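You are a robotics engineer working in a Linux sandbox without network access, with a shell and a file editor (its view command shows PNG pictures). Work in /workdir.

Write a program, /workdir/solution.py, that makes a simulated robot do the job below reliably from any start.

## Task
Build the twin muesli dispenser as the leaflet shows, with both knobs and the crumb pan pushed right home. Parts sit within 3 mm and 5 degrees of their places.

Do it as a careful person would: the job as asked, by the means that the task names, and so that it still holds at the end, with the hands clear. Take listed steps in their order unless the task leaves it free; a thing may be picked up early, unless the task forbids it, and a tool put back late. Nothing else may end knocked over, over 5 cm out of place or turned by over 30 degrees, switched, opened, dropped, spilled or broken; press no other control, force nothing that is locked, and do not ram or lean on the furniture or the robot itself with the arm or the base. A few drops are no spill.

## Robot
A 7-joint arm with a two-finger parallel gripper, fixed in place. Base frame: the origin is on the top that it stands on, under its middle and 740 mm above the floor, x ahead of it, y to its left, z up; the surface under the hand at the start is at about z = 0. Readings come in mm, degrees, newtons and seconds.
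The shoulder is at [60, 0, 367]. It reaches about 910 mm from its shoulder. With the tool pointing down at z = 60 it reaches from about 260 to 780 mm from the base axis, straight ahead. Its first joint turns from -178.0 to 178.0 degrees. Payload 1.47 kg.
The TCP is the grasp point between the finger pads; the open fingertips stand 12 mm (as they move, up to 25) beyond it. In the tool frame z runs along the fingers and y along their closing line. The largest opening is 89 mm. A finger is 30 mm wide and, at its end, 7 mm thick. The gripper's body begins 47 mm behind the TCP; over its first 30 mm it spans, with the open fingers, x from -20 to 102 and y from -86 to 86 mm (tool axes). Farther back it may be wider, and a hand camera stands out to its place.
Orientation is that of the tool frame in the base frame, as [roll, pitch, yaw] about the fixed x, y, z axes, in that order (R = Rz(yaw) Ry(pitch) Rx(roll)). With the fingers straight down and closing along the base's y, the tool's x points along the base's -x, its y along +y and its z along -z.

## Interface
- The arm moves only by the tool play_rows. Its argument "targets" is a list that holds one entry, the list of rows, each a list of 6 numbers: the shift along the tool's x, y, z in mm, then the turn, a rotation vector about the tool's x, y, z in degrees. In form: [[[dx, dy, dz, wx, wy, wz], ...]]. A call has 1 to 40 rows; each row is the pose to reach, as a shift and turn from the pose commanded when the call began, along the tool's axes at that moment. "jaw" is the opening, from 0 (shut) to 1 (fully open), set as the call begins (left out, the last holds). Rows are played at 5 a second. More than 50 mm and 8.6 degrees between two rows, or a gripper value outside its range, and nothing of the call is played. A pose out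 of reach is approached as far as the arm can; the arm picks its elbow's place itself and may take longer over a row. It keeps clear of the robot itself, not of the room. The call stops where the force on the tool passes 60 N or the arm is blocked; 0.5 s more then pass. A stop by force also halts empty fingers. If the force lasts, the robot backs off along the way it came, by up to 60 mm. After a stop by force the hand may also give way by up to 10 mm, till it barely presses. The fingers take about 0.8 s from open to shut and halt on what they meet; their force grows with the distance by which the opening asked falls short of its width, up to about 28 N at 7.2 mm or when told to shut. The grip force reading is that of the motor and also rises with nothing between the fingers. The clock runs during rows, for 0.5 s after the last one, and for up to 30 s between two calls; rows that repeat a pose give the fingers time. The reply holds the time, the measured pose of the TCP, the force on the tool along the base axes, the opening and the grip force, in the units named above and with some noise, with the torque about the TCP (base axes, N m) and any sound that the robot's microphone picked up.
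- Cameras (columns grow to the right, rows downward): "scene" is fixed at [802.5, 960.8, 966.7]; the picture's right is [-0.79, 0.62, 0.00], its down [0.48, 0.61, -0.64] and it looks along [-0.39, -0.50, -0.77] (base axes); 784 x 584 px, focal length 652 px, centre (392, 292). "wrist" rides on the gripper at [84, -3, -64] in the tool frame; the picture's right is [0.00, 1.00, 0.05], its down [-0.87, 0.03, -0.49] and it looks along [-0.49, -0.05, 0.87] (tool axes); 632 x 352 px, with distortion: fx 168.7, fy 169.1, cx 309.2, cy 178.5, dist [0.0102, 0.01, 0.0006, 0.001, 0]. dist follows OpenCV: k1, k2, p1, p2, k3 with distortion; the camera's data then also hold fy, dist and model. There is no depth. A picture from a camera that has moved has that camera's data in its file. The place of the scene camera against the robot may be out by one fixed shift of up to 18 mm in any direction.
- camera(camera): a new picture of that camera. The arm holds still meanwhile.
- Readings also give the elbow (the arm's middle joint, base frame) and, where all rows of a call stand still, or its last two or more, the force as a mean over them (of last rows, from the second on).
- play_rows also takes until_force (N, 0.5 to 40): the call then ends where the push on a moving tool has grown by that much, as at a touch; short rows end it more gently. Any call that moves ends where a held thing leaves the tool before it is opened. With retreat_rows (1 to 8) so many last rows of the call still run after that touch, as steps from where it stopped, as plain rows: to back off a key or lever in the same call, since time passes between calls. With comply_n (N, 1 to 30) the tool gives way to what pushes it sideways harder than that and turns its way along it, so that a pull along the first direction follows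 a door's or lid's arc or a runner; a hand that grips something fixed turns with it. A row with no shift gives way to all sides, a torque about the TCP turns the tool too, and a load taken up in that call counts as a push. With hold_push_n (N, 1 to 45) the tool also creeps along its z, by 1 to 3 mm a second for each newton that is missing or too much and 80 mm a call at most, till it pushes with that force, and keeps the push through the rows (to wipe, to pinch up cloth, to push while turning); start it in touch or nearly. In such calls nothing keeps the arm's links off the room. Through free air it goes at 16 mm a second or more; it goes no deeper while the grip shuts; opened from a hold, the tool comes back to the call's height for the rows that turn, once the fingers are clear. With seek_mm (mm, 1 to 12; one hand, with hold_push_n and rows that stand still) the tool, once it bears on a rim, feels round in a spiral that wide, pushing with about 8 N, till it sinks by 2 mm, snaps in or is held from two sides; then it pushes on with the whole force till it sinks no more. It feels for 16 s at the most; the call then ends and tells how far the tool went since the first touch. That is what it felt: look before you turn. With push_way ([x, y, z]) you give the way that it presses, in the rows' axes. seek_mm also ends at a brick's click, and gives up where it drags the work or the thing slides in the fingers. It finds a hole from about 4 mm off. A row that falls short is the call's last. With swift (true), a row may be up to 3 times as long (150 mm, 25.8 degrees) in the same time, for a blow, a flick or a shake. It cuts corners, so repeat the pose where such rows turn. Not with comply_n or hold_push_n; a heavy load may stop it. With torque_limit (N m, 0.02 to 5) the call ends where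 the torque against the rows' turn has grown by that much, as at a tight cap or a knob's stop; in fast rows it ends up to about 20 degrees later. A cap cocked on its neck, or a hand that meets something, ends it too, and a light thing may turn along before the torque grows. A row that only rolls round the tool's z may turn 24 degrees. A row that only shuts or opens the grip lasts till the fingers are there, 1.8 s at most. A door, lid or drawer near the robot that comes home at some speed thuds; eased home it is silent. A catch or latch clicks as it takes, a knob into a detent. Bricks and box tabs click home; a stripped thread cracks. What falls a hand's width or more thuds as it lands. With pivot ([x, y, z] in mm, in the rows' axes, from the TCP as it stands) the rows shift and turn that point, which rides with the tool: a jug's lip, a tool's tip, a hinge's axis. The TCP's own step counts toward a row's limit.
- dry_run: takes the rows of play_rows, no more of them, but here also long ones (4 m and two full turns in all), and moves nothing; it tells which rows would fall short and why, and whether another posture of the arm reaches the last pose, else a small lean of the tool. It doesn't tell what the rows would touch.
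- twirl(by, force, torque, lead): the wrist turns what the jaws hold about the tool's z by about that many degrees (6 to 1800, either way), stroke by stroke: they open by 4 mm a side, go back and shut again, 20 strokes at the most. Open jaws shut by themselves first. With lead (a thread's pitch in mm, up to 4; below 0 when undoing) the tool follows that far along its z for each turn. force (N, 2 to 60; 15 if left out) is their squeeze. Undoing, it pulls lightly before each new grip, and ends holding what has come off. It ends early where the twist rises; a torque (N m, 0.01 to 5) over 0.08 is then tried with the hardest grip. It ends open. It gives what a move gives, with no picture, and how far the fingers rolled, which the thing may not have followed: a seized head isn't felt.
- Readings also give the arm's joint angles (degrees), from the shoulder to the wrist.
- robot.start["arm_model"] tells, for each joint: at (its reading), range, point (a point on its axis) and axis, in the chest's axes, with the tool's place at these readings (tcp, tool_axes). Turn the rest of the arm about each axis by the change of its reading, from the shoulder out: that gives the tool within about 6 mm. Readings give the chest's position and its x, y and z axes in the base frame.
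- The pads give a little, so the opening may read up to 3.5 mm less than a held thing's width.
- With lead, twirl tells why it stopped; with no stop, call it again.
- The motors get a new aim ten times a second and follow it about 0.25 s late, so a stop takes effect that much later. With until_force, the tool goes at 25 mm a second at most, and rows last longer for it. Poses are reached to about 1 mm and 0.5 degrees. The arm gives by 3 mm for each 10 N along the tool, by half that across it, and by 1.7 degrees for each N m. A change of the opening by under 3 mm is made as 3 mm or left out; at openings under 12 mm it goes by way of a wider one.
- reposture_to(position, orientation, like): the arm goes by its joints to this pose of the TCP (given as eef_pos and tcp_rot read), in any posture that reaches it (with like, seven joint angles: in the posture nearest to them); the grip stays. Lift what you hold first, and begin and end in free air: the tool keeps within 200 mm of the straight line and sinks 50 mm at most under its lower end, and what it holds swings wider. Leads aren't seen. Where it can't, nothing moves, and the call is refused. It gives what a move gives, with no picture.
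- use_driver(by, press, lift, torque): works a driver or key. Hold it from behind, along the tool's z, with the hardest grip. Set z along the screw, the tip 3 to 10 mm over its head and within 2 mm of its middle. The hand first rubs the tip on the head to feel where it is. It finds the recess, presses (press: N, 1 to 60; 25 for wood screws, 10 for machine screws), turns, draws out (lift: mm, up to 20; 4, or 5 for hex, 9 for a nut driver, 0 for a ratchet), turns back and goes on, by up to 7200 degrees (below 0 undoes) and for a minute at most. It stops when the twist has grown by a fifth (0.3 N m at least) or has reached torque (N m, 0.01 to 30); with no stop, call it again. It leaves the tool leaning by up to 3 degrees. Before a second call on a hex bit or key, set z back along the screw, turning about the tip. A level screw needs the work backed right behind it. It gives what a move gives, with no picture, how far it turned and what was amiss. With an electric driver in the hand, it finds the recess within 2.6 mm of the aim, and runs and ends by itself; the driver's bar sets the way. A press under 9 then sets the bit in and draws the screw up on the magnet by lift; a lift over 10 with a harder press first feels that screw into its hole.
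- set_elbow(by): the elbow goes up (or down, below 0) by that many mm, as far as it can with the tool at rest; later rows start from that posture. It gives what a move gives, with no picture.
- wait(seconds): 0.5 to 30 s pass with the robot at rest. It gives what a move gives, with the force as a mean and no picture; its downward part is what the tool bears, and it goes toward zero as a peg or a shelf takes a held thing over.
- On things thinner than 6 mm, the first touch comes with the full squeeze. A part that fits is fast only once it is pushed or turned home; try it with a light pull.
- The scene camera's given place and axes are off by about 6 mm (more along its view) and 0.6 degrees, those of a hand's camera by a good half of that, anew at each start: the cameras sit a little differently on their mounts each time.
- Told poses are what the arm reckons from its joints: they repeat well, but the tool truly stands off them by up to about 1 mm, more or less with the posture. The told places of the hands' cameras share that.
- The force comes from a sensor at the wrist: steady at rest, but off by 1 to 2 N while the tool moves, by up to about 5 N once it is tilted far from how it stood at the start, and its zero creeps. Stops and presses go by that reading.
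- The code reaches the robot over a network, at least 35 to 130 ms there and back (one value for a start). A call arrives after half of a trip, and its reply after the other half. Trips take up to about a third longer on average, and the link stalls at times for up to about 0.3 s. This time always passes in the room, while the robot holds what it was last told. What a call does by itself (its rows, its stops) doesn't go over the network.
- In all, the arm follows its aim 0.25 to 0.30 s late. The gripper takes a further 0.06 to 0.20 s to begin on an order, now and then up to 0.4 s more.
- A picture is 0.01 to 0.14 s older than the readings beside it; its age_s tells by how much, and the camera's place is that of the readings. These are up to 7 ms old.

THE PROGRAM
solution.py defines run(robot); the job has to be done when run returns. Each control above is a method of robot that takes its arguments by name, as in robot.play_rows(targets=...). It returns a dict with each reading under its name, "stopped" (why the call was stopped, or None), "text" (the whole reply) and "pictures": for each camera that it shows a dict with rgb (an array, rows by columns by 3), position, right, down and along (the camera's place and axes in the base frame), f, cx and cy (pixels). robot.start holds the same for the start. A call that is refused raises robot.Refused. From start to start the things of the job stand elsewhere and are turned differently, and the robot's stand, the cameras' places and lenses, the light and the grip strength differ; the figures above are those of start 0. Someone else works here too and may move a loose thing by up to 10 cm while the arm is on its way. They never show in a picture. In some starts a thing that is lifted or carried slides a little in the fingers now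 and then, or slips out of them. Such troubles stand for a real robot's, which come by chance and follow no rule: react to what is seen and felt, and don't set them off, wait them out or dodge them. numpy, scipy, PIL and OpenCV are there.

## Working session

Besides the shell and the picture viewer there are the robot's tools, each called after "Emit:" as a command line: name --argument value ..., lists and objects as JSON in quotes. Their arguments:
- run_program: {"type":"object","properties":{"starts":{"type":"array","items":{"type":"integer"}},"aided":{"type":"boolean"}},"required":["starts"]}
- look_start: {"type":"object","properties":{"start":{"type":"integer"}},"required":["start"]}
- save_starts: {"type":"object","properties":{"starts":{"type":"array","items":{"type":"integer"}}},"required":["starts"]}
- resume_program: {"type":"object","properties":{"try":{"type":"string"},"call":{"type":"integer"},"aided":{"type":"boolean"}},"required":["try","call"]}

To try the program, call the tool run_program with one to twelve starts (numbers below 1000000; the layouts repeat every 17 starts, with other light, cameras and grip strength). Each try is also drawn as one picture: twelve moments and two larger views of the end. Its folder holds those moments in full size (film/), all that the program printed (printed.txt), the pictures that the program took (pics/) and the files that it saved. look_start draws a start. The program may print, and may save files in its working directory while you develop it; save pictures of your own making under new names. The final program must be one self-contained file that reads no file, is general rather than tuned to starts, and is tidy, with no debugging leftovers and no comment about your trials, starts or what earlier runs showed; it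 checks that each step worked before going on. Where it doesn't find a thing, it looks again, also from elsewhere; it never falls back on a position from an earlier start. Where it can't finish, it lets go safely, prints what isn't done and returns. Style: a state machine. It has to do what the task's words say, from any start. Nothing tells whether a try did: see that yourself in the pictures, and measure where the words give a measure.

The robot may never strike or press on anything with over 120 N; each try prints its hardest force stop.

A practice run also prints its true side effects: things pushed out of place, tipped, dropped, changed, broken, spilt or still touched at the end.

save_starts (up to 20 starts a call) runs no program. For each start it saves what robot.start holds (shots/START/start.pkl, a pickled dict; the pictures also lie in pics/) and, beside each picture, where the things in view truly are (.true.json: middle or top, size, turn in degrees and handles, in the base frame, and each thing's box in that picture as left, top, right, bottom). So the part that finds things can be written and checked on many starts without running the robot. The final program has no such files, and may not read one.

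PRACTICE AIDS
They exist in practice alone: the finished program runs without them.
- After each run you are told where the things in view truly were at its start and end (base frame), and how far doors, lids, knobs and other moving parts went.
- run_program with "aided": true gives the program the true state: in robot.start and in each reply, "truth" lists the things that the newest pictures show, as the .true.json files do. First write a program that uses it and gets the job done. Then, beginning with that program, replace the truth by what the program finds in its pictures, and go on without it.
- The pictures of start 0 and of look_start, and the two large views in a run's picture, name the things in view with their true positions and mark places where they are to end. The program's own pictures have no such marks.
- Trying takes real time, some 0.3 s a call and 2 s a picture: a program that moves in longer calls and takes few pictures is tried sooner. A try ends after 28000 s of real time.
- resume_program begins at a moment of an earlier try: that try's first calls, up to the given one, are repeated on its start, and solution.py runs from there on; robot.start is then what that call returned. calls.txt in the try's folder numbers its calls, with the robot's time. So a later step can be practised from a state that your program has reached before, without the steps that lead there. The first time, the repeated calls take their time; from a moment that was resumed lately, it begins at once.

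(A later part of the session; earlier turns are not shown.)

```bash
cd /workdir; cat src/00_head.py src/10_geometry.py src/20_parts.py
```

```text
"""Builds the twin muesli dispenser.

The parts are found by fitting edge models to the pictures of both cameras.
Grasps and paths are planned against those models, every part is fed into its
seat by feel, and each step is checked before the next.  The job itself is the
state machine `Job` at the end of this file.

Units: mm, degrees, newtons.  Poses are 4x4 matrices in the base frame.
"""
import contextlib
import copy
import enum
import functools
import itertools
from collections import Counter, namedtuple

import cv2
import numpy as np
from scipy.spatial import ConvexHull, cKDTree
from scipy.spatial.transform import Rotation
# --------------------------------------------------------------------------
# Poses and solids
# --------------------------------------------------------------------------

def shift(x=0.0, y=0.0, z=0.0):
    pose = np.eye(4)
    pose[:3, 3] = x, y, z
    return pose


def turn(x=0.0, y=0.0, z=0.0):
    """The turn by a rotation vector."""
    pose = np.eye(4)
    pose[:3, :3] = cv2.Rodrigues(np.radians([x, y, z]).astype(float))[0]
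    return pose


def placed(position, axes):
    """The pose with this origin and these x, y and z axes."""
    pose = shift(*position)
    pose[:3, :3] = Rotation.from_matrix(np.transpose(axes)).as_matrix()
    return pose


def inverse(pose):
    return np.linalg.inv(pose)


def carry(pose, points):
    return np.asarray(points, float) @ pose[:3, :3].T + pose[:3, 3]


def turn_vector(pose):
    return Rotation.from_matrix(pose[:3, :3]).as_rotvec(degrees=True)


def heading(pose):
    return np.degrees(np.arctan2(pose[1, 0], pose[0, 0]))


def wrap(angle):
    return (angle + 180.0) % 360.0 - 180.0


def length(vectors):
    return np.linalg.norm(vectors, axis=-1)


def unit(vectors):
    return vectors / np.maximum(length(vectors), 1e-9)[..., None]


def apart(a, b):
    """Distance and angle between two poses."""
    cosine = (np.sum(a[:3, :3] * b[:3, :3]) - 1) / 2
    return length(a[:3, 3] - b[:3, 3]), np.degrees(np.arccos(np.clip(cosine, -1, 1)))


def between(a, b, step, degrees=8.0):
    """Evenly spaced poses after a, up to b."""
    distance, angle = apart(a, b)
    count = int(max(1, np.ceil(distance / step - 1e-6), np.ceil(angle / degrees)))
    vector = turn_vector(inverse(a) @ b)
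    return [shift(*(b[:3, 3] - a[:3, 3]) * k / count) @ a @ turn(*vector * k / count)
            for k in range(1, count + 1)]


def box(x0, x1, y0, y1, z0, z1):
    return np.array(list(itertools.product((x0, x1), (y0, y1), (z0, z1))), float)


def oblong(half_x, half_y, z, corner=0.0):
    """The corners of a level rectangle, rounded if `corner` gives a radius."""
    angles = np.radians(np.linspace(0, 90, 6) if corner else [0])
    return np.array([(sx * (half_x - corner + corner * np.cos(a)),
                      sy * (half_y - corner + corner * np.sin(a)), z)
                     for sx in (-1, 1) for sy in (-1, 1) for a in angles])


def circle(radius, z, sides=32):
    angles = np.arange(sides) * 2 * np.pi / sides
    return np.column_stack([radius * np.cos(angles), radius * np.sin(angles), np.full(sides, z)])


def loft(*rings):
    return np.vstack(rings)


def walls(low, high, thickness):
    """The four walls of a tube between two rectangles, each (half x, half y, z)."""
    solids = []
    for axis, side in itertools.product((0, 1), (-1, 1)):
        rings = loft(*[oblong(x - inset, y - inset, z)
                       for x, y, z in (low, high) for inset in (0, thickness)])
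        solids.append(rings[rings[:, axis] * side > 0])
    return solids


class Body:
    """A union of convex solids, each given by its corners."""

    def __init__(self, solids):
        self.solids = [np.asarray(solid, float) for solid in solids]
        self.hulls = [ConvexHull(solid) for solid in self.solids]
        faces = [hull.equations[np.unique(hull.equations.round(3), axis=0, return_index=True)[1]]
                 for hull in self.hulls]
        self.planes = np.vstack(faces)
        self.first_plane = np.cumsum([0] + [len(f) for f in faces[:-1]])
        self.corners = np.vstack(self.solids)
        self.wrapping = np.unique(ConvexHull(self.corners).equations.round(3), axis=0)
        self.middle = (self.corners.min(0) + self.corners.max(0)) / 2
        self.radius = length(self.corners - self.middle).max()

    def distance(self, points):
        """A lower bound of each point's distance from the body; below zero inside."""
        heights = points @ self.planes[:, :3].T + self.planes[:, 3]
        return np.maximum.reduceat(heights, self.first_plane, axis=-1).min(-1)

    def hides(self, points, eye):
        """Which of the points the body hides from the eye."""
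        start = points @ self.planes[:, :3].T + self.planes[:, 3] + 0.08
        slope = (eye - points) @ self.planes[:, :3].T
        slope[np.abs(slope) < 1e-9] = 1e-9
        crossing = -start / slope
        enters = np.maximum.reduceat(np.where(slope < 0, crossing, 0), self.first_plane, axis=1)
        leaves = np.minimum.reduceat(np.where(slope > 0, crossing, 1), self.first_plane, axis=1)
        return (enters < leaves).any(1)

    def edges(self):
        """Each edge as (index of one corner, of the other, both faces' normals)."""
        offset = 0
        for hull in self.hulls:
            normals = hull.equations[:, :3]
            for face, neighbours in enumerate(hull.neighbors):
                for k, other in enumerate(neighbours):
                    if other > face and normals[face] @ normals[other] < 0.9999:
                        a, b = np.delete(hull.simplices[face], k) + offset
                        yield a, b, normals[face], normals[other]
            offset += len(hull.points)

    def skin(self, spacing):
        """Points that cover the body's surface."""
        points = []
        for hull in self.hulls:
            for triangle in hull.points[hull.simplices]:
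                n = int(np.ceil(length(triangle - np.roll(triangle, 1, 0)).max() / spacing * 1.5))
                i, j = np.triu_indices(n + 1)
                points.append(np.column_stack([i, j - i, n - j]) / n @ triangle)
        rims = [np.linspace(self.corners[a], self.corners[b],
                            int(length(self.corners[a] - self.corners[b]) / spacing * 1.5) + 2)
                for a, b, _, _ in self.edges()]
        points = np.vstack([self.corners] + rims + points)
        return points[np.unique((points / spacing).round(), axis=0, return_index=True)[1]]


class Outline:
    """Points along the edges of a body, to be matched with edges in pictures."""

    def __init__(self, body, spacing):
        rows = []
        for a, b, one, other in body.edges():
            span = length(body.corners[a] - body.corners[b])
            count = int(min(round(span / spacing + 0.2), 12 + span / spacing / 4))
            rows += [(a, b, (k + 0.5) / count, *one, *other, span / count) for k in range(count)]
        rows = np.array(rows)
        a, b = body.corners[rows[:, 0].astype(int)], body.corners[rows[:, 1].astype(int)]
        points, ways = a + (b - a) * rows[:, 2:3], unit(b - a)
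        one, other = rows[:, 3:6], rows[:, 6:9]

        # Edges inside the union, or where two solids join flush, do not show.
        angles = (np.arange(24) + 0.5) * np.pi / 12
        around = (np.cos(angles)[:, None, None] * one
                  + np.sin(angles)[:, None, None] * np.cross(ways, one))
        filled = (body.distance(points + 0.2 * around) < 0).sum(0)
        sharp = np.sum(one * other, 1) < np.cos(np.radians(25))
        shows = np.where(sharp, (filled != 12) & (filled < 24), filled <= 12)
        keep = np.flatnonzero(shows)
        keep = keep[np.sort(np.unique(points[keep].round(1), axis=0, return_index=True)[1])]
        self.points, self.ways, self.sharp = points[keep], ways[keep], sharp[keep]
        self.one, self.other, self.spans = one[keep], other[keep], rows[keep, 9]

    def showing(self, eye):
        """Which points lie on a sharp edge or on the silhouette of a round face."""
        sight = eye - self.points
        return self.sharp | (np.sum(sight * self.one, 1) * np.sum(sight * self.other, 1) < 0)
# --------------------------------------------------------------------------
# The things on the table, at nominal size
# --------------------------------------------------------------------------

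# A way to hold a part.  `frame` is the place between the pads (y: the closing
# line, z: along the fingers), about whose y the tool may lean.  `bites` are
# the lengths by which the fingertips may pass that place, the best first.  A
# `shallow` grip takes the edges of a flat thing with the pads' foremost corners.
Grip = namedtuple("Grip", "frame width bites cost shallow", defaults=[False])

SAME, HALF_TURN, DOWN = np.eye(4), turn(z=180), turn(x=180)


class Shape:
    """One kind of thing.

    `twins` are the turns that leave it looking the same, `rests` the ways in
    which it can lie (the usual one first), and `hue` names its colour.  Other things
    can lie on its `ledges`, each given by its middle, half its width and half its depth.
    """

    def __init__(self, solids, spacing, twins=(SAME,), rests=(SAME,), grips=(), hue=None, clear=False, ledges=()):
        self.body = Body(solids)
        self.twins, self.grips, self.hue, self.clear, self.ledges = twins, grips, hue, clear, ledges
        self.rests = [shift(z=-carry(rest, self.body.corners)[:, 2].min())
                      @ shift(*-carry(rest, self.body.middle)[:2]) @ rest for rest in rests]
        self.outline = Outline(self.body, spacing)
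        self.skin = self.body.skin(max(4.0, 1.4 * spacing))
        cloud = np.random.default_rng(0).uniform(self.skin.min(0), self.skin.max(0), (600, 3))
        self.core = cloud[self.body.distance(cloud) < 0][:60]


def stand_shape():
    solids = [box(-160, 160, -85, 85, 0, 8.5), box(-160, 160, 60, 70.5, 8.5, 111.6),
              box(-160, 160, -36, -8, 111.6, 125), box(-160, 160, 26, 70.5, 111.6, 125),
              box(-48, 48, -8, 26, 111.6, 125)]
    for side in (-1, 1):
        solids += [box(side * 88, side * 160, -8, 26, 111.6, 125),
                   box(side * 106.7, side * 112.7, -85, 58, 8.5, 16.5)]
        solids += [wall + (side * 128.2, -25, 0)
                   for wall in walls((28.7, 5.6, 125), (28.7, 5.6, 137), 3)]
    return Shape(solids, 4, ledges=[((0, 17, 125), 160, 53), ((0, 0, 8.5), 160, 85)])


def pan_shape():
    rim = loft(oblong(104, 54, 4.5), oblong(100, 50, 4.5), oblong(105, 55, 14), oblong(102.5, 52.5, 14))
    solids = [box(-104, 104, -54, 54, 0, 4.5), box(-25, 25, -54.5, -50.5, 2, 36.3)]
    solids += [rim[rim[:, axis] * side > 0] for axis in (0, 1) for side in (-1, 1)]
    return Shape(solids, 2.5, grips=[Grip(shift(0, -52.5, 27) @ DOWN, 4, (10, 4), 0)])


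def tag_shape(hue):
    solids = [loft(oblong(24, 1.2, 0), oblong(25, 2, 2), oblong(25, 2, 45))]
    grips = [Grip(shift(x, 0, 38) @ DOWN, 4, (15, 8, 3), abs(x)) for x in (0, -12, 12, -24, 24)]
    grips += [Grip(shift(z=35) @ turn(z=90) @ DOWN, 50, (10,), 30)]
    grips += [Grip(shift(0, 4, z) @ turn(x=90) @ turn(z=90), 50, (4,), 40 + abs(z - 34), True) for z in (34, 40, 22, 8)]
    grips += [Grip(shift(x, 4, 22.5) @ turn(x=90), 45, (4,), 60 + abs(x), True) for x in (0, -18, 18)]
    return Shape(solids, 1.5, (SAME, HALF_TURN), (SAME, turn(x=90)), grips, hue)


def chute_shape():
    solids = [loft(oblong(17.4, 14.4, 0), oblong(19.4, 16.4, 3), oblong(19.4, 16.4, 24)),
              box(-28, 28, -23, 23, 24, 27)]
    for side in (-1, 1):
        solids += [box(side * 25, side * 28, -23, 23, 24, 94), box(-28, 28, side * 20, side * 23, 24, 45.5)]
        solids += [box(end * 8.6, end * 28, side * 20, side * 23, 45.5, 94) for end in (-1, 1)]
    grips = [Grip(shift(z=76) @ turn(z=90) @ DOWN, 56, (16, 6, -4), 0), Grip(shift(z=76) @ DOWN, 46, (16, 6, -4), 3)]
    grips += [Grip(shift(26.5, 0, 86) @ turn(z=90) @ DOWN, 3, (10, 4), 20),
              Grip(shift(0, 21.5, 86) @ DOWN, 3, (10, 4), 20)]
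    return Shape(solids, 2, (SAME, HALF_TURN), (SAME, turn(x=90), turn(y=90), DOWN), grips, "red")


def wheel_shape():
    """Its axle lies along y."""
    solids = [carry(turn(x=90), loft(circle(8, -28), circle(8, 28)))]
    solids += [carry(turn(y=angle), box(-22.5, 22.5, -18.5, 18.5, -1.5, 1.5)) for angle in (0, 60, 120)]
    twins = [turn(y=angle) @ end for angle in range(0, 360, 60) for end in (SAME, HALF_TURN)]
    grips = [Grip(DOWN, 56, (11, 8), 0), Grip(turn(x=90), 40.5, (11, 5), 20),
             Grip(turn(y=30) @ shift(z=18) @ turn(z=90) @ DOWN, 3, (6, 3), 25)]
    return Shape(solids, 2, twins, (SAME, turn(x=90)), grips, "blue")


def knob_shape():
    """Its shaft points along y, from the outer face of its head."""
    shaft = carry(turn(z=30), loft(circle(4.6, 24, 6), circle(4.6, 67, 6), circle(2.7, 72, 6)))
    solids = [loft(circle(9, 0), circle(9, 0.8)), loft(circle(15.5, 0.8), circle(15.5, 24)), shaft]
    grips = [Grip(shift(y=y) @ turn(y=roll) @ turn(z=90) @ DOWN, 31.5, (9, 5), cost + abs(roll) / 10)
             for roll in (0, -15, 15, 30) for y, cost in ((3, 0), (12, 10))]
    return Shape([carry(turn(x=-90), solid) for solid in solids], 1.5,
                 [turn(y=angle) for angle in range(0, 360, 60)], (SAME, turn(x=90)), grips, "dark")


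def hopper_shape():
    solids = [box(-24.4, 24.4, -19.4, 19.4, 0, 17), loft(oblong(24.4, 19.4, 17), oblong(55, 42.5, 48.5))]
    solids += walls((55, 42.5, 48.5), (55, 42.5, 149), 3)
    grips = [Grip(shift(x, 41, 134) @ DOWN, 3, (15, 6), abs(x) / 3) for x in (0, -20, 20)]
    grips += [Grip(shift(53.5, y, 134) @ turn(z=90) @ DOWN, 3, (15, 6), 4 + abs(y) / 3) for y in (0, -12, 12)]
    grips += [Grip(shift(z=-4) @ turn(z=angle), width, (11, 6), 20) for angle, width in ((0, 38.8), (90, 48.8))]
    return Shape(solids, 2.5, (SAME, HALF_TURN), (SAME, turn(x=90), turn(y=90)), grips, clear=True)


def lid_shape():
    solids = [loft(oblong(49.3, 36.8, 0), oblong(51.3, 38.8, 2), oblong(51.3, 38.8, 8)),
              box(-57, 57, -44.5, 44.5, 8, 11),
              loft(circle(6, 11), circle(6, 22)), loft(circle(11, 22), circle(11, 33))]
    grips = [Grip(shift(z=27.5) @ turn(z=angle) @ DOWN, 22, (11, 5), 0) for angle in range(0, 180, 15)]
    return Shape(solids, 2, (SAME, HALF_TURN), grips=grips, ledges=[((0, 0, 11), 57, 44)])


def rest_shape():
    solids = [box(-56.5, 56.5, -40, 40, 0, 6), box(-53.2, -25.2, 19.2, 28.4, 6, 17),
              box(-53.2, -44.2, 19.2, 28.4, 17, 23), box(-34.2, -25.2, 19.2, 28.4, 17, 23)]
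    solids += [wall + (25.7, -20.3, 0) for wall in walls((28.6, 5.6, 6), (28.6, 5.6, 18), 3)]
    return Shape(solids, 3, hue="wood", ledges=[((0, 0, 6), 60, 44)])


def holder_shape():
    solids = [box(-50, 50, -40, 40, 0, 5.5)] + walls((35.5, 30.8, 5.5), (35.5, 30.8, 23), 10.3)
    return Shape(solids, 3, (SAME, HALF_TURN), (SAME, DOWN), hue="wood")


def leaflet_shape():
    board = loft(oblong(221.5, 1.5, 0) + (0, -100, 0), oblong(221.5, 1.5, 280) + (0, 50, 0))
    return Shape([box(-221.5, 221.5, -101.5, 101.5, 0, 3), board], 8)


SHAPES = {
    "stand": stand_shape(), "pan": pan_shape(),
    "muesli tag": tag_shape("green"), "granola tag": tag_shape("orange"),
    "chute": chute_shape(), "wheel": wheel_shape(), "knob": knob_shape(),
    "hopper": hopper_shape(), "lid": lid_shape(), "rest": rest_shape(), "holder": holder_shape(),
    "leaflet": leaflet_shape(),
}

# The leaflet's steps.  Each part has its `seat` on the stand (x: to the right as
# seen from the front, y: to the back) and goes `into` another.  Where the hand has
# no room at the seat, it sets the part down `short` of it, to the front.  The
# `legs` lead from there out into the open; the part comes in along them.
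Step = namedtuple("Step", "label part seat into legs short", defaults=[0])
SIDES = (("left", -68), ("right", 68))
STEPS = [
    Step("crumb pan", "pan", shift(0, 5, 8.5), "stand", [(0, 0, 22), (0, -60, 0)], 55),
    Step("muesli tag", "muesli tag", shift(-128.2, -25, 125), "stand", [(0, 0, 26)]),
    Step("granola tag", "granola tag", shift(128.2, -25, 125), "stand", [(0, 0, 26)]),
    *[Step(f"{side} chute", "chute", shift(x, 9, 101), "stand", [(0, 0, 38)]) for side, x in SIDES],
    *[Step(f"{side} wheel", "wheel", shift(x, 9, 154.5), f"{side} chute", [(0, 0, 76)]) for side, x in SIDES],
    *[Step(f"{side} knob", "knob", shift(x, -42, 154.5), f"{side} wheel", [(0, -56, 0)]) for side, x in SIDES],
    *[Step(f"{side} hopper", "hopper", shift(x, 9, 181), f"{side} chute", [(0, 0, 28)]) for side, x in SIDES],
    *[Step(f"{side} lid", "lid", shift(x, 9, 322), f"{side} hopper", [(0, 0, 22)]) for side, x in SIDES],
]
# The parts that are pushed home, and the point on each that takes the push.
PUSH_POINTS = {"pan": (0, -54.5, 20), "knob": (0, 0, 0)}


class Thing:
    """A shape at a place and a size."""

    def __init__(self, name, pose, size=1.0, body=None, askew=False):
        self.name, self.pose, self.size = name, pose, size
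        self.shape = SHAPES.get(name)
        self.body = body or self.shape.body
        self.askew = askew  # whether it leans on something, rather than lying in one of its ways
        self.views, self.score = [], 0  # the best pictures of it at this place, and how well they show it

    def at(self, pose):
        return Thing(self.name, pose, self.size, self.body, self.askew)

    def world(self, points):
        return carry(self.pose, np.asarray(points, float) * self.size)

    def local(self, points):
        return carry(inverse(self.pose), points) / self.size

    def frame(self, nominal):
        """Where a pose that is given on the nominal shape lies."""
        return self.pose @ shift(*nominal[:3, 3] * (self.size - 1)) @ nominal

    @property
    def middle(self):
        return self.world(self.body.middle)

    @property
    def foot(self):
        return self.world(self.body.corners)[:, 2].min()

    def hides(self, points, eye):
        """Which of the points it hides from the eye."""
        rays, middle = unit(points - eye), self.middle - eye
        near = length(middle - (rays @ middle)[:, None] * rays) < self.body.radius * self.size
        if near.any():
            near[near] = self.body.hides(self.local(points[near]), self.local(eye))
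        return near
```

```bash
cd /workdir; cat src/30_vision.py
```

```text
# --------------------------------------------------------------------------
# Pictures and edge fitting
# --------------------------------------------------------------------------

# Colours, by the logs of red over green, of blue over green, and of green over its surroundings.
HUES = {
    "red": lambda red, blue, light: ramp(red, 0.4, 0.7) * ramp(red + 2 * blue, -0.1, 0.3),
    "blue": lambda red, blue, light: ramp(blue - red, 0.45, 0.8) * ramp(blue, 0.05, 0.2),
    "green": lambda red, blue, light: ramp(-red, 0.05, 0.25) * ramp(-blue, 0.1, 0.35),
    "orange": lambda red, blue, light: ramp(red, 0.25, 0.6) * ramp(-blue, 0.2, 0.5),
    "wood": lambda red, blue, light: ramp(red, -0.02, 0.08) * ramp(-blue, 0.1, 0.25),
    "dark": lambda red, blue, light: ramp(-light, 0.15, 0.6) * 0.45,
}


def sample(image, pixels):
    """Bilinear values of an image at an array of pixels of any shape."""
    flat = pixels.reshape(-1, 2).astype(np.float32)
    padded = np.vstack([flat, np.zeros((-len(flat) % 1024 or 1024, 2), np.float32)])
    values = cv2.remap(image, padded.reshape(-1, 1024, 2), None, cv2.INTER_LINEAR,
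                       borderMode=cv2.BORDER_REPLICATE)
    return values.reshape(len(padded), -1)[:len(flat)].reshape(pixels.shape[:-1] + image.shape[2:])


def ramp(values, start, end):
    return np.clip((values - start) / (end - start), 0, 1)


class View:
    """One picture.  `mounts` holds the corrections to the cameras' told places."""

    SLANTS = 12

    def __init__(self, picture, camera, mounts, robot_parts):
        self.camera, self.mounts, self.robot_parts = camera, mounts, robot_parts
        self.told = placed(picture["position"], [picture["right"], picture["down"], picture["along"]])
        self.focal = picture["f"]
        self.lens = np.array([(self.focal, 0, picture["cx"]),
                              (0, picture.get("fy", self.focal), picture["cy"]), (0, 0, 1)], float)
        self.extent = picture["rgb"].shape[1::-1]
        maps = cv2.initUndistortRectifyMap(self.lens, np.array(picture.get("dist", [0] * 5), float),
                                           None, self.lens, self.extent, cv2.CV_32FC1)
        self.rgb = cv2.remap(np.ascontiguousarray(picture["rgb"], np.uint8), *maps, cv2.INTER_CUBIC,
                             borderMode=cv2.BORDER_REPLICATE)
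        self.tone = cv2.GaussianBlur(np.sqrt((self.rgb + np.float32(10)) * 255), (0, 0), 0.55)
        self.hues, self.source = {}, None

    @property
    def eye(self):
        return (self.told @ self.mounts[self.camera])[:3, 3]

    @property
    def matrix(self):
        return self.lens @ inverse(self.told @ self.mounts[self.camera])[:3]

    def project(self, points):
        """The points' pixels, and which of them lie in the picture."""
        rays = carry(self.matrix, points)
        pixels = rays[..., :2] / np.maximum(rays[..., 2:], 1.0)
        inside = ((pixels > 5) & (pixels + 6 < self.extent)).all(-1) & (rays[..., 2] > 15)
        return pixels, inside & (length(pixels - self.lens[:2, 2]) < 1.5 * self.focal)

    def sees(self, points, things):
        """Which points are in the picture and hidden neither by the robot nor by the things."""
        seen = self.project(points)[1]
        for blocker in [*things, *self.robot_parts]:
            if seen.any() and not (blocker.shape and blocker.shape.clear):
                seen[seen] = ~blocker.hides(points[seen], self.eye)
        return seen

    def detail(self, points):
        """Pixels per mm at these points."""
        return self.focal / length(points - self.eye)

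    def edge_points(self, thing, others=()):
        """Indices, pixels and pixel normals of the thing's edge points that are in sight."""
        outline = thing.shape.outline
        index = np.flatnonzero(outline.showing(thing.local(self.eye)))
        points = thing.world(outline.points[index])
        pixels = self.project(points)[0]
        along = self.project(thing.world(outline.points[index] + outline.ways[index]))[0] - pixels
        seen = length(along) > 0.3 * self.detail(points)
        seen &= self.sees(points, [thing, *(other for other in others if other is not thing)])
        return index[seen], pixels[seen], unit(along[seen]) @ [[0, 1], [-1, 0]]

    def hue(self, name):
        """How well each pixel has this colour, from 0 to 255."""
        if name not in self.hues:
            logs = 2 * np.log(self.tone)
            chroma = logs[..., ::2] - logs[..., 1:2]
            red, blue = np.moveaxis(chroma - np.median(chroma[::8, ::8], (0, 1)), -1, 0)
            light = logs[..., 1] - cv2.blur(logs[..., 1], (61, 61))
            self.hues[name] = (255 * HUES[name](red, blue, light)).astype(np.uint8)
        return self.hues[name]

    def hue_near(self, name, points):
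        """How well the best patch close to each point has this colour, from 0 to 1."""
        patches = cv2.dilate(cv2.blur(self.hue(name), (5, 5)), np.ones((15, 15), np.uint8))
        return sample(patches, self.project(points)[0]) / 255

    def lines(self):
        """For each slant, how clearly an edge runs that way through each pixel (0 to 255)."""
        x, y = np.meshgrid(*[np.arange(-4.0, 5)] * 2)
        slopes = []
        for angle in np.arange(self.SLANTS) * np.pi / self.SLANTS:
            along, across = x * np.cos(angle) + y * np.sin(angle), y * np.cos(angle) - x * np.sin(angle)
            kernel = across * np.exp(-along**2 / 8 - across**2 / 0.9)
            slope = cv2.filter2D(self.tone, -1, kernel / np.sum(kernel * across))
            slopes.append(np.sqrt(cv2.transform(slope * slope, np.ones((1, 3)))))
        steepest = np.max(slopes, 0)
        grain = np.clip(3 * np.percentile(steepest[::4, ::4], 35), 1.5, 4)
        noise = np.maximum(grain, 2 * cv2.erode(steepest, np.ones((9, 9), np.uint8)))  # shadows fade slowly
        return np.array([
            255 * slope**2 / (slope**2 + noise**2) * (slope > 0.88 * steepest)
            * (slope > 0.75 * cv2.dilate(slope, np.ones((3, 3), np.uint8))) for slope in slopes], np.uint8)

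    def near_lines(self):
        """The same, widened by some pixels and less what mere clutter would give."""
        wide = [cv2.GaussianBlur(cv2.dilate(lines, np.ones((3, 3), np.uint8)), (0, 0), 1.3)
                for lines in self.lines]
        return np.array([(lines - 0.6 * cv2.blur(lines, (21, 21))) / 2 for lines in wide], np.int8)

    def cells(self, columns, rows, right, down):
        """The flat indices into `lines` for edges that run (right, down) at these pixels."""
        slants = cv2.phase(right, down).reshape(right.shape) * np.float32(self.SLANTS / np.pi) + 0.5
        width, height = self.extent
        index = slants.astype(np.int32) % self.SLANTS * height + np.clip(rows + 0.5, 0, height - 1).astype(np.int32)
        return index * width + np.clip(columns + 0.5, 0, width - 1).astype(np.int32)

    def edge_strength(self, pixels, normals):
        """How clearly an edge runs through or right beside each pixel, from 0 to 1."""
        columns, rows = np.moveaxis(pixels + np.multiply.outer((-0.6, 0, 0.6), normals), -1, 0)
        return self.lines.take(self.cells(columns, rows, -normals[:, 1], normals[:, 0].copy())).max(0) / 255

    def glare(self, pixels):
        """How washed out the picture is around each pixel, from 0 to 1."""
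        around = sample(self.rgb, pixels + np.array([[(-2, -2)], [(-2, 2)], [(2, -2)], [(2, 2)]]))
        return ramp(around.min((0, 2)), 225, 248)

    def without(self, things):
        """A copy in which the edges of these things count for little."""
        known = np.zeros(self.lines.shape, np.uint8)
        for thing in things:
            index, _, normals = self.edge_points(thing, things)
            if len(index):
                outline, share = thing.shape.outline, np.linspace(-0.5, 0.5, 15)[:, None, None]
                points = outline.points[index] + share * outline.ways[index] * outline.spans[index, None]
                columns, rows = np.moveaxis(self.project(thing.world(points))[0], -1, 0)
                known.put(self.cells(columns, rows, -normals[:, 1], normals[:, 0].copy()), 1)
        known |= np.roll(known, 1, 0) | np.roll(known, -1, 0)
        known = np.array([cv2.dilate(layer, np.ones((3, 3), np.uint8)) for layer in known], bool)
        rest = copy.copy(self)
        rest.source = self
        rest.lines = np.where(known, np.minimum(self.lines, 70), self.lines)
        rest.near_lines = np.where(known, np.minimum(self.near_lines, 15), self.near_lines)
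        return rest

    def nearest_edges(self, pixels, normals, reach):
        """Per pixel: how far along its normal the likeliest edge is, and how clear (0 to 1)."""
        across = np.arange(-np.ceil(reach) - 1.5, np.ceil(reach) + 1.6, 0.5)
        tangents = normals @ [[0, 1], [-1, 0]]
        grid = (pixels[:, None, None] + across[:, None, None] * normals[:, None, None]
                + np.arange(-3, 3.1, 1.5)[:, None] * tangents[:, None, None])
        profile = sample(self.tone, grid).mean(2)
        slope = length(profile[:, 2:] - profile[:, :-2])
        before, here, after = slope[:, :-2], slope[:, 1:-1], slope[:, 2:]
        offsets = across[2:-2] + 0.25 * (after - before) / np.maximum(2 * here - before - after, 1e-3)
        floor = np.maximum(3.0, 0.3 * cv2.dilate(slope, np.ones((1, 13), np.uint8))[:, 1:-1])
        clear = np.where((here >= before) & (here > after), here**2 / (here**2 + floor**2), 0)
        best = np.argmax(clear * np.exp(-(offsets / reach) ** 2), 1)
        rows = np.arange(len(pixels))
        return np.clip(offsets[rows, best], -2 * reach, 2 * reach), clear[rows, best]


def fit_edges(pairs, others, apply, spreads, reaches):
    """Draws the edges of (thing, view) pairs onto those in the pictures.

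    `apply(values)` sets the unknowns, `spreads` says how far each may be off,
    and `reaches` lists the search width in pixels for each round.
    """
    steps = np.diag(np.array(spreads, float))[np.flatnonzero(spreads)]
    amounts = np.zeros(len(steps))
    for reach in reaches:
        apply(amounts @ steps)
        matches, errors, weights = [], [], []
        for thing, view in pairs:
            index, pixels, normals = view.edge_points(thing, others)
            if len(index):
                offsets, clear = view.nearest_edges(pixels, normals, reach)
                matches.append((thing, view, index, pixels, normals))
                errors.append(offsets)
                weights.append(clear**2)
        if not matches:
            break
        errors, weights, columns = np.concatenate(errors), np.concatenate(weights), []
        weights /= max(1, weights.sum() / 40 / len(matches))  # points on one edge err alike
        for step in steps:
            apply(amounts @ steps + step * 1e-3)
            columns.append(np.concatenate([
                np.sum((view.project(thing.world(thing.shape.outline.points[index]))[0] - pixels)
                       * normals, 1) for thing, view, index, pixels, normals in matches]) * 1e3)
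        slopes, change = np.column_stack(columns), np.zeros(len(steps))
        for _ in range(4):
            robust = weights / (1 + ((errors - slopes @ change) / (0.4 * reach)) ** 2) ** 2
            change = np.linalg.solve(slopes.T * robust @ slopes + np.eye(len(steps)),
                                     slopes.T * robust @ errors - amounts)
        amounts = amounts + change
    apply(amounts @ steps)
```

```bash
cd /workdir; cat src/35_find.py src/37_world.py
```

```text
# --------------------------------------------------------------------------
# Finding things
# --------------------------------------------------------------------------

def nudge(values):
    return shift(*values[:3]) @ turn(*values[3:6])


def thinned(items, count):
    return items[np.linspace(0, len(items) - 1, min(count, len(items))).astype(int)]


def grid(frame, half_x, half_y, step):
    """Points that cover a rectangle around the origin of a frame."""
    x, y = np.meshgrid(np.arange(-half_x, half_x + 1, step), np.arange(-half_y, half_y + 1, step))
    return carry(frame, np.column_stack([x.ravel(), y.ravel(), np.zeros(x.size)]))


def best_views(thing, views, others, count):
    """The views that show the thing best, each from another place."""
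    points, chosen = thing.world(thinned(thing.shape.skin, 30)), []
    others = [other for other in others if other is not thing]
    worth = [view.sees(points, others).mean() ** 2 * view.detail(thing.middle) for view in views]
    for k in np.argsort(worth)[::-1]:
        if worth[k] > 0.05 and all(length(views[k].eye - view.eye) > 10 for view in chosen):
            chosen.append(views[k])
    return chosen[:count]


def refit(thing, views, others, spreads, reaches, axes=SAME):
    """Fits a thing's pose.  `spreads` are along and about `axes`, then for its size."""
    pose, size, pivot = thing.pose, thing.size, shift(*thing.middle - axes[:3, 3]) @ axes

    def apply(values):
        thing.pose = pivot @ nudge(values) @ inverse(pivot) @ pose
        thing.size = size + values[6:].sum()

    fit_edges([(thing, view) for view in views], others, apply, spreads, reaches)


def match(thing, views, others, by_colour=True):
    """How well the pictures bear a thing out, from 0 to 1.  Its silhouette counts most."""
    edges, weights, colours = [[0]], [[8]], []
    for view in views:
        index, pixels, normals = view.edge_points(thing, others)
        if len(index):
            points = thing.shape.outline.points[index]
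            edges.append(view.edge_strength(pixels, normals))
            inner = thing.body.hides(points, 2 * points - thing.local(view.eye))
            weights.append(np.where(inner, 0.35, 1) * (1 - 0.75 * view.glare(pixels)))
        if thing.shape.hue and by_colour:
            points = thing.world(thing.shape.core)
            points = points[view.sees(points, [other for other in others if other is not thing])]
            hues = sample(view.hue(thing.shape.hue), view.project(points)[0]) / 255
            colours.append(hues.sum() / (len(points) + 5))
    # Glare washes colours out, so the best views decide.
    colour = ramp(np.mean(sorted(colours)[-3:]), -0.05, 0.28) if colours else 1
    return np.average(np.concatenate(edges), weights=np.concatenate(weights)) * colour


def rough_match(thing, turns, spots, view):
    """A quick measure of fit in one view, for the thing in each turn at each spot."""
    outline, matrix = thing.shape.outline, view.matrix
    eyes = ((view.eye - spots - turns[:, None, :3, 3]) @ turns[:, :3, :3]).reshape(-1, 3) / thing.size
    cameras = np.repeat((matrix @ turns)[:, None], len(spots), 1).astype(np.float32)
    cameras[..., 3] += spots @ matrix[:, :3].T
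    cameras = cameras.reshape(-1, 3, 4)
    aspects, scores = np.rint(unit(eyes) * 2.4) @ (49, 7, 1), np.zeros(len(eyes))
    for aspect in np.unique(aspects):
        alike = np.flatnonzero(aspects == aspect)
        eye = eyes[alike].mean(0)
        index = np.flatnonzero(outline.showing(eye))
        if not thing.shape.clear:
            index = index[~thing.body.hides(outline.points[index], eye)]
        index = thinned(index, 56)
        points = np.vstack([outline.points[index].T * thing.size, np.ones(len(index))]).astype(np.float32)
        ways = outline.ways[index].T.astype(np.float32)
        for batch in np.array_split(alike, len(alike) // 1000 + 1):
            rows = cameras[batch].swapaxes(0, 1)
            (u, v, depth), (du, dv, deeper) = rows @ points, rows[..., :3] @ ways
            u, v = (u, v) / np.maximum(depth, 1)
            scores[batch] = view.near_lines.take(view.cells(u, v, du - u * deeper, dv - v * deeper)).mean(1)
    return scores.reshape(len(turns), len(spots)) / 127


def guesses(thing, turns, spots, views, others, count):
    """The likeliest poses of a thing among these turns and spots, as things."""
    turns = np.array(turns)
    middles = spots + thing.at(turns[0]).middle
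    worth = np.array([view.sees(middles, others) * view.detail(middles) for view in views])
    used = (worth > 0) & (worth >= np.sort(worth, 0)[-4:][0])
    colour = np.ones(len(spots))
    if thing.shape.hue:
        colours = [(seen > 0) * view.hue_near(thing.shape.hue, middles)
                   for view, seen in zip(views, worth)]
        colour = np.sort(colours, 0)[-4:].mean(0)
        used &= colour > 0.2
    scores = np.zeros((len(turns), len(spots)))
    for view, use in zip(views, used):
        scores[:, use] += rough_match(thing, turns, spots[use], view)
    scores *= ramp(colour, -0.3, 0.4) / (used.sum(0) + 0.5)
    found = []
    while len(found) < count and scores.max(initial=0) > 0.05:
        way, spot = np.unravel_index(scores.argmax(), scores.shape)
        found.append(thing.at(shift(*spots[spot]) @ turns[way]))
        scores[np.ix_([apart(other, turns[way])[1] < 25 for other in turns],
                      length(spots - spots[spot]) < 8 + thing.body.radius / 5)] = 0
    return found


def resting_turns(thing, rest, step):
    """The thing lying in one way, turned about the upright in steps of so many degrees."""
    rest = thing.at(SAME).frame(rest)
    repeats = any(apart(HALF_TURN @ rest, rest @ twin)[1] < 1 for twin in thing.shape.twins)
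    span = 180 if repeats else 360
    count = round(span / step)
    return [turn(z=span * k / count) @ rest for k in range(count)]


def nearest_twin(thing, pose):
    """Of the poses in which the thing looks as it does, the one that is turned most like this one."""
    return min((thing.pose @ twin for twin in thing.shape.twins), key=lambda twin: apart(twin, pose)[1])


def mismatch(thing, pose):
    """Distance and angle by which the thing is off a pose."""
    return length(thing.middle - thing.at(pose).middle), apart(nearest_twin(thing, pose), pose)[1]


def misfit(part, seat):
    """The same for a part in its seat, where wheels and knobs are free to spin."""
    distance, angle = mismatch(part, seat)
    if part.name in ("wheel", "knob"):
        angle = np.degrees(np.arccos(min(1, abs(part.pose[:3, 1] @ seat[:3, 1]))))
    return distance, angle


def overlap(thing, other):
    """How deep one thing reaches into the other's bounds."""
    if length(thing.middle - other.middle) > thing.body.radius * thing.size + other.body.radius * other.size:
        return 0
    planes = other.body.wrapping
    points = other.local(thing.world(thinned(thing.shape.skin, 300)))
    return -(points @ planes[:, :3].T + planes[:, 3]).max(1).min()
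class World:
    """What is known about the table and everything on it."""

    # In the order in which they are sought: the plainest first.
    STOCK = {"chute": 2, "wheel": 2, "lid": 2, "leaflet": 1, "pan": 1, "rest": 2, "holder": 2,
             "hopper": 2, "knob": 2, "muesli tag": 1, "granola tag": 1}
    SMALL = "tag", "knob"
    SURE, LIKELY, FAINT = 0.5, 0.36, 0.27  # levels of `match`

    def __init__(self, mounts):
        self.mounts, self.stand, self.things = mounts, None, []
        self.seated = {}  # the fitted parts, by the labels of their steps
        self.dropped = set()  # the kinds of which a part has fallen, so that it may lie any way
        self.footprints = []  # points that are known to be on the table
        self.scene_known = False  # whether the scene camera's mount has been fitted

    @property
    def table(self):
        return self.stand.pose[2, 3] if self.stand else 0.0

    @property
    def built(self):
        return [self.stand, *self.seated.values()]

    def named(self, *names):
        return [thing for thing in self.things if thing.name in names]

    def others(self, thing):
        return [other for other in self.things if other is not thing]

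    def loose(self, name):
        return [thing for thing in self.named(name) if thing not in self.seated.values()]

    def seat(self, step):
        """Where a step's part belongs, going by the part that takes it."""
        for host in STEPS:
            if host.label == step.into and host.label in self.seated:
                return self.seated[host.label].frame(inverse(host.seat) @ step.seat)
        return self.stand.frame(step.seat)

    def goals(self, step):
        """The poses in which the hand may leave a step's part."""
        return [self.seat(step) @ shift(y=-step.short) @ twin for twin in SHAPES[step.part].twins]

    def legs(self, step):
        """The legs of a step in the base frame; without a step, those for setting a part aside."""
        return np.array(step.legs if step else [(0, 0, 25)]) @ self.stand.pose[:3, :3].T * self.stand.size

    def free_spots(self, part):
        """Places where the part would be well on the table."""
        spots = grid(self.stand.pose, 600, 300, 20)
        sides = ConvexHull(np.vstack(self.footprints)[:, :2]).equations
        return spots[(spots[:, :2] @ sides[:, :2].T + sides[:, 2]).max(1) < -0.7 * part.body.radius]

    def missing(self):
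        return [name for name, count in self.STOCK.items() if len(self.named(name)) < count]

    def lose(self, part):
        self.things.remove(part)
        self.dropped.add(part.name)

    def find_stand(self, views, near):
        turns, spots = [turn(z=angle) for angle in range(0, 360, 3)], grid(shift(*near), 250, 250, 7)
        stands = [guess for size in (0.94, 0.98, 1.02, 1.06)
                  for guess in guesses(Thing("stand", SAME, size), turns, spots, views, [], 2)]
        for stand in stands:
            refit(stand, views, [], (8, 8, 6, 0, 0, 3, 0.03), (5, 4, 3, 2, 1.5))
        stands = [stand for stand in stands if match(stand, views, []) > self.LIKELY]
        if stands:
            self.stand = max(stands, key=lambda stand: match(stand, views, []))
            self.things = [self.stand]
        return bool(stands)

    def calibrate_wrist(self, views):
        """Fits the stand and the wrist camera's mount to views taken with the hand wide open."""
        fingers, pairs, scores = Shape(finger_solids(round(WIDEST)), 4), [], 0
        offsets = np.vstack([grid(shift(z=z), 8, 8, 1) for z in range(-16, 17)])
        for view in views:
            hand = Thing("fingers", view.robot_parts[0].pose, body=fingers.body)
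            hand.shape = fingers
            pairs.append((hand, view))
            scores += rough_match(hand, hand.pose[None], -offsets @ view.told[:3, :3].T, view)
        mount = self.mounts["wrist"] @ shift(*offsets[scores.argmax()])
        stand, pose, size = self.stand, self.stand.pose, self.stand.size

        def apply(values):
            self.mounts["wrist"] = mount @ nudge(values)
            stand.pose, stand.size = pose @ nudge(values[6:]), size + values[12]

        apply(np.zeros(13))
        refit(stand, views, [], (8, 8, 8, 0, 0, 2, 0.03), (6, 5, 4, 3))
        pose, size = stand.pose, stand.size
        fit_edges(pairs + [(stand, view) for view in views], self.things, apply,
                  (2, 2, 3, 0.4, 0.4, 0.4, 5, 5, 5, 0, 0, 2, 0.03), (3, 3, 2.5, 2, 2, 1.5, 1.2))

    def calibrate_scene(self, views):
        """Fits the scene camera's mount to the things that the wrist camera has placed."""
        def score(mount):
            self.mounts["scene"] = mount
            return sum(rough_match(thing, thing.pose[None], np.zeros((1, 3)), views[-1]).sum()
                       for thing in self.things)

        start = max((shift(*spot) for spot in grid(SAME, 42, 42, 6)), key=score)

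        def apply(values):
            self.mounts["scene"] = start @ nudge(values)

        fit_edges(list(itertools.product(self.things, views)), self.things, apply,
                  (15, 15, 20, 0.8, 0.8, 0.8), (6, 5, 4, 3, 2, 2, 1.5))
        self.scene_known = True

    def areas(self, name, spots):
        """These spots of the table, and the ledges among them on which such a thing may lie."""
        tops, spots = [], spots[PEDESTAL.body.distance(spots + (0, 0, 85)) > -10]
        for host in self.things if name in self.dropped else self.named("rest") * name.endswith(self.SMALL):
            for middle, half_x, half_y in host.shape.ledges:
                under = (np.abs(host.local(spots) - middle)[:, :2] < (half_x, half_y)).all(1)
                if under.any():
                    tops.append(grid(host.frame(shift(*middle)), half_x + 6, half_y + 7, 3))
                    spots = spots[~under | (middle[2] > 20)]
        return [spots, *tops]

    def sightings(self, model, rest, spots, views, others, count):
        """Things like the model, lying in one way, where the views suggest them."""
        turns = resting_turns(model, rest, 440 / (model.body.radius + 10))
        tries = [guess for area in self.areas(model.name, spots)
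                 for guess in guesses(model, turns, area, views, others, count)]
        if len(model.shape.twins) == 1:
            tries += [model.at(guess.pose @ HALF_TURN) for guess in tries[:4]]
        if model.name == "hopper" and rest is model.shape.rests[0]:
            tries += [model.at(holder.frame(shift(z=9))) for holder in self.named("holder")
                      if holder.pose[2, 2] > 0 and length(spots - holder.middle).min() < 20]
        shown = [(guess, best_views(guess, views, others, 6)) for guess in tries]
        return [self.settled(guess, best, others) for guess, best in shown if len(best) > min(2, len(views) / 4)]

    def settled(self, thing, views, others):
        """The thing, fitted to the views and scored by them."""
        refit(thing, views, others, (5, 5, 4, 6, 6, 5) if thing.askew else (5, 5, 0.5, 0, 0, 5), (3.5, 2.5, 2, 1.5))
        thing.views, thing.score = views, match(thing, views, others)
        strayed = thing.name.endswith(self.SMALL) and thing.foot < self.table + 3
        if thing.askew or (strayed and thing.name not in self.dropped):
            thing.score *= 0.87  # so many poses offer many chance likenesses
        return thing

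    def leanings(self, thing, others):
        """Sightings like this one, but tilted as if it leant on something."""
        found = []
        for side, tilt in itertools.product(range(0, 360, 45), (14, 32)):
            tip = turn(z=side) @ turn(x=tilt) @ turn(z=-side)
            guess = thing.at(shift(*thing.middle) @ tip @ shift(*-thing.middle) @ thing.pose)
            guess.pose, guess.askew = shift(z=thing.foot - guess.foot) @ guess.pose, True
            found.append(self.settled(guess, thing.views, others))
        return [guess for guess in found if guess.foot > self.table - 2]

    def sift(self, found, others, count):
        """The best of the sightings that can all be true."""
        def distinct(things):
            chosen = []
            for thing in sorted(things, key=lambda thing: -thing.score):
                if not any(self.clash(thing, other) for other in [*others, *chosen]):
                    chosen.append(thing)
            return chosen

        best = distinct(found)[:count + 2]
        nearby = [self.settled(thing.at(shift(*turn(z=angle)[:3, 0] * 4) @ thing.pose), thing.views, others)
                  for thing in best for angle in range(0, 360, 72)]
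        self.log = [thing.score for thing in distinct(best + nearby)]  # DEV
        return distinct(best + nearby)[:count]

    def find(self, name, views, spots, others, count):
        """Up to so many things of one kind that the views show at these spots."""
        model, found = Thing(name, SAME, self.stand.size), []
        views = [view.without(others) for view in views]
        for rest in model.shape.rests:
            found = self.sift(found + self.sightings(model, rest, spots, views, others, 4 + 3 * count), others, count)
            if sum(thing.score > self.SURE for thing in found) == count and name not in self.dropped:
                break
        if found and name in self.dropped:
            found = self.sift(found + self.leanings(found[-1], others), others, count)
        for thing in found:
            thing.views = [view.source for view in thing.views]
        return [thing for thing in found if thing.score > self.FAINT]

    def find_missing(self, views):
        """Adds the missing things that the views show, and returns them."""
        known, spots = len(self.things), grid(self.stand.pose @ shift(y=30), 650, 320, 5)
        for name in self.missing():
            usable = [view for view in views if view.camera == "wrist" or self.scene_known]
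            if name == "leaflet":
                self.calibrate_scene([view for view in views if view.camera == "scene"])
                self.find_leaflet(views)
            else:
                self.things += self.find(name, usable, spots, self.things, self.STOCK[name] - len(self.named(name)))
        return self.things[known:]

    def confirm(self, thing, views):
        """Keeps a doubtful thing only if closer views show it, and as they show it."""
        self.things.remove(thing)
        found = self.find(thing.name, views + thing.views, self.near(thing, 24, 3), self.things, 1)
        self.things += [thing for thing in found if thing.score > self.LIKELY]

    def near(self, thing, reach, step):
        """Spots of the table around a thing."""
        return grid(shift(*thing.middle[:2], self.table), reach, reach, step)

    def clash(self, thing, other):
        """Whether two things cannot both be where they seem to be."""
        if (thing.shape.hue == "wood") != (other.shape.hue == "wood"):
            return False
        if thing.name in self.dropped and thing.name != other.name:
            return other.body.distance(other.local(thing.world(thing.shape.core))).min() < -3.5
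        return (length(thing.middle - other.middle) < 20
                or max(overlap(thing, other), overlap(other, thing)) > 5)

    def find_leaflet(self, views):
        turns = [turn(z=heading(self.stand.pose) + angle) for angle in np.arange(-6, 7, 1.5)]
        spots = grid(self.stand.pose @ shift(y=250), 600, 200, 7)
        boards = [guess for size in (0.92, 0.95, 0.98, 1.01, 1.04, 1.07)
                  for guess in guesses(Thing("leaflet", SAME, size), turns, spots, views, [], 1)]
        for board in boards:
            refit(board, views, self.things, (8, 8, 0, 0, 0, 2, 0.03), (5, 4, 3, 2, 1.5))
            board.score = match(board, views, self.things)
        boards.sort(key=lambda board: -board.score)
        self.things += [board for board in boards[:1] if board.score > self.LIKELY]

    def follow(self, thing, views):
        """Finds a loose thing anew, at its place or where it was moved to.  Tells how well it shows."""
        others = self.others(thing)
        thing.views = views + best_views(thing, thing.views, others, 3)
        refit(thing, thing.views, others, (3, 3, *[2 * thing.askew] * 3, 3), (4, 3, 2, 1.5))
        thing.score = match(thing, views, others, by_colour=False)
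        if thing.score < self.SURE:
            self.relocate(thing, views)
        return thing.score

    def relocate(self, thing, views):
        """Moves a thing to a place nearby if the views show it much better there."""
        for moved in self.find(thing.name, views, self.near(thing, 112, 4), self.others(thing), 1):
            if (moved.score > max(thing.score + 0.1, self.LIKELY)
                    and (thing.score < self.LIKELY or self.clash(moved, thing))):
                thing.pose, thing.views, thing.score = nearest_twin(moved, thing.pose), moved.views, moved.score

    def follow_others(self, part, views):
        """Finds the other loose things that have been moved.  Tells whether there are any."""
        moved = False
        for thing in self.things:
            if thing is not part and thing not in self.built and thing.name != "leaflet":
                points, others, pose = thing.world(thing.shape.core), self.others(thing), thing.pose
                showing = [view for view in views if view.sees(points, others).mean() * view.detail(thing.middle) > 0.35]
                thing.score = max((match(thing, [view], others, by_colour=False) for view in showing), default=1)
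                if thing.score < self.FAINT:
                    self.relocate(thing, views)
                    moved |= thing.pose is not pose
        return moved

    def follow_held(self, part, views):
        """Finds out whether the part has slid or swung between the pads.  Tells how well it shows."""
        tool, others = views[0].robot_parts[0].pose, self.others(part)
        pads = tool @ shift(z=15) @ turn(y=np.degrees(np.arctan2(-tool[2, 0], -tool[2, 2])))
        spreads, found = (0.1, 0.05, 2, 0.1, 1.5, 3 if part.name == "lid" else 0.1), []
        for slide, swing in itertools.product((0, 5, 10), (0, -7, 7)):
            guess = part.at(pads @ shift(z=slide) @ turn(y=swing) @ inverse(pads) @ part.pose)
            refit(guess, views, others, spreads, (4, 3, 2, 1.5), pads)
            found.append((match(guess, views, others, by_colour=False) - 0.005 * sum(mismatch(guess, part.pose)), guess))
        score, best = max(found, key=lambda entry: entry[0])
        self.seen = best.pose  # DEV
        if score > max(self.LIKELY, match(part, views, others, by_colour=False)) and max(mismatch(best, part.pose)) > 1.3:
            part.pose = best.pose
        return score

    def follow_stand(self, views):
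        """Finds the stand anew, with all that is fitted to it: it slides easily."""
        others, stand = self.others(self.stand), self.stand.at(self.stand.pose)
        refit(stand, views, others, (3, 3, 0, 0, 0, 1.5), (7, 5, 3, 2, 1.5))
        score = match(stand, views, others)
        if score < self.SURE:
            others = [thing for thing in self.things if thing not in self.built]
            turns = [turn(z=heading(stand.pose) + angle) for angle in range(-40, 41, 2)]
            for guess in guesses(stand, turns, self.near(stand, 112, 4), views, [], 4):
                refit(guess, views, others, (3, 3, 0, 0, 0, 1.5), (7, 5, 3, 2, 1.5))
                if match(guess, views, others) > score + 0.08:
                    stand, score = guess, match(guess, views, others)
        if score > self.LIKELY:
            slide = stand.pose @ inverse(self.stand.pose)
            for thing in self.built:
                thing.pose = slide @ thing.pose
        return score

    def follow_seated(self, part, step, views):
        """Finds how a part sits at or near its seat.  Tells how well it shows."""
        seat, way, others, found = self.seat(step), unit(self.legs(step)[-1]), self.others(part), []
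        pivot = shift(*part.at(seat).middle - seat[:3, 3]) @ seat
        for out, tilt in ((0, 0), (5, 0), (11, 0), (20, 0), (6, -15), (6, 15)):
            guess = part.at(shift(*way * out) @ pivot @ turn(y=tilt) @ inverse(pivot) @ seat)
            refit(guess, views, others, (2, 2, 2, 2, 2, 2), (4, 3, 2, 1.5))
            found.append((match(guess, views, others, by_colour=False) - 0.004 * sum(misfit(guess, seat)), guess))
        score, best = max(found, key=lambda entry: entry[0])
        part.pose, part.views = best.pose, views
        return score
```

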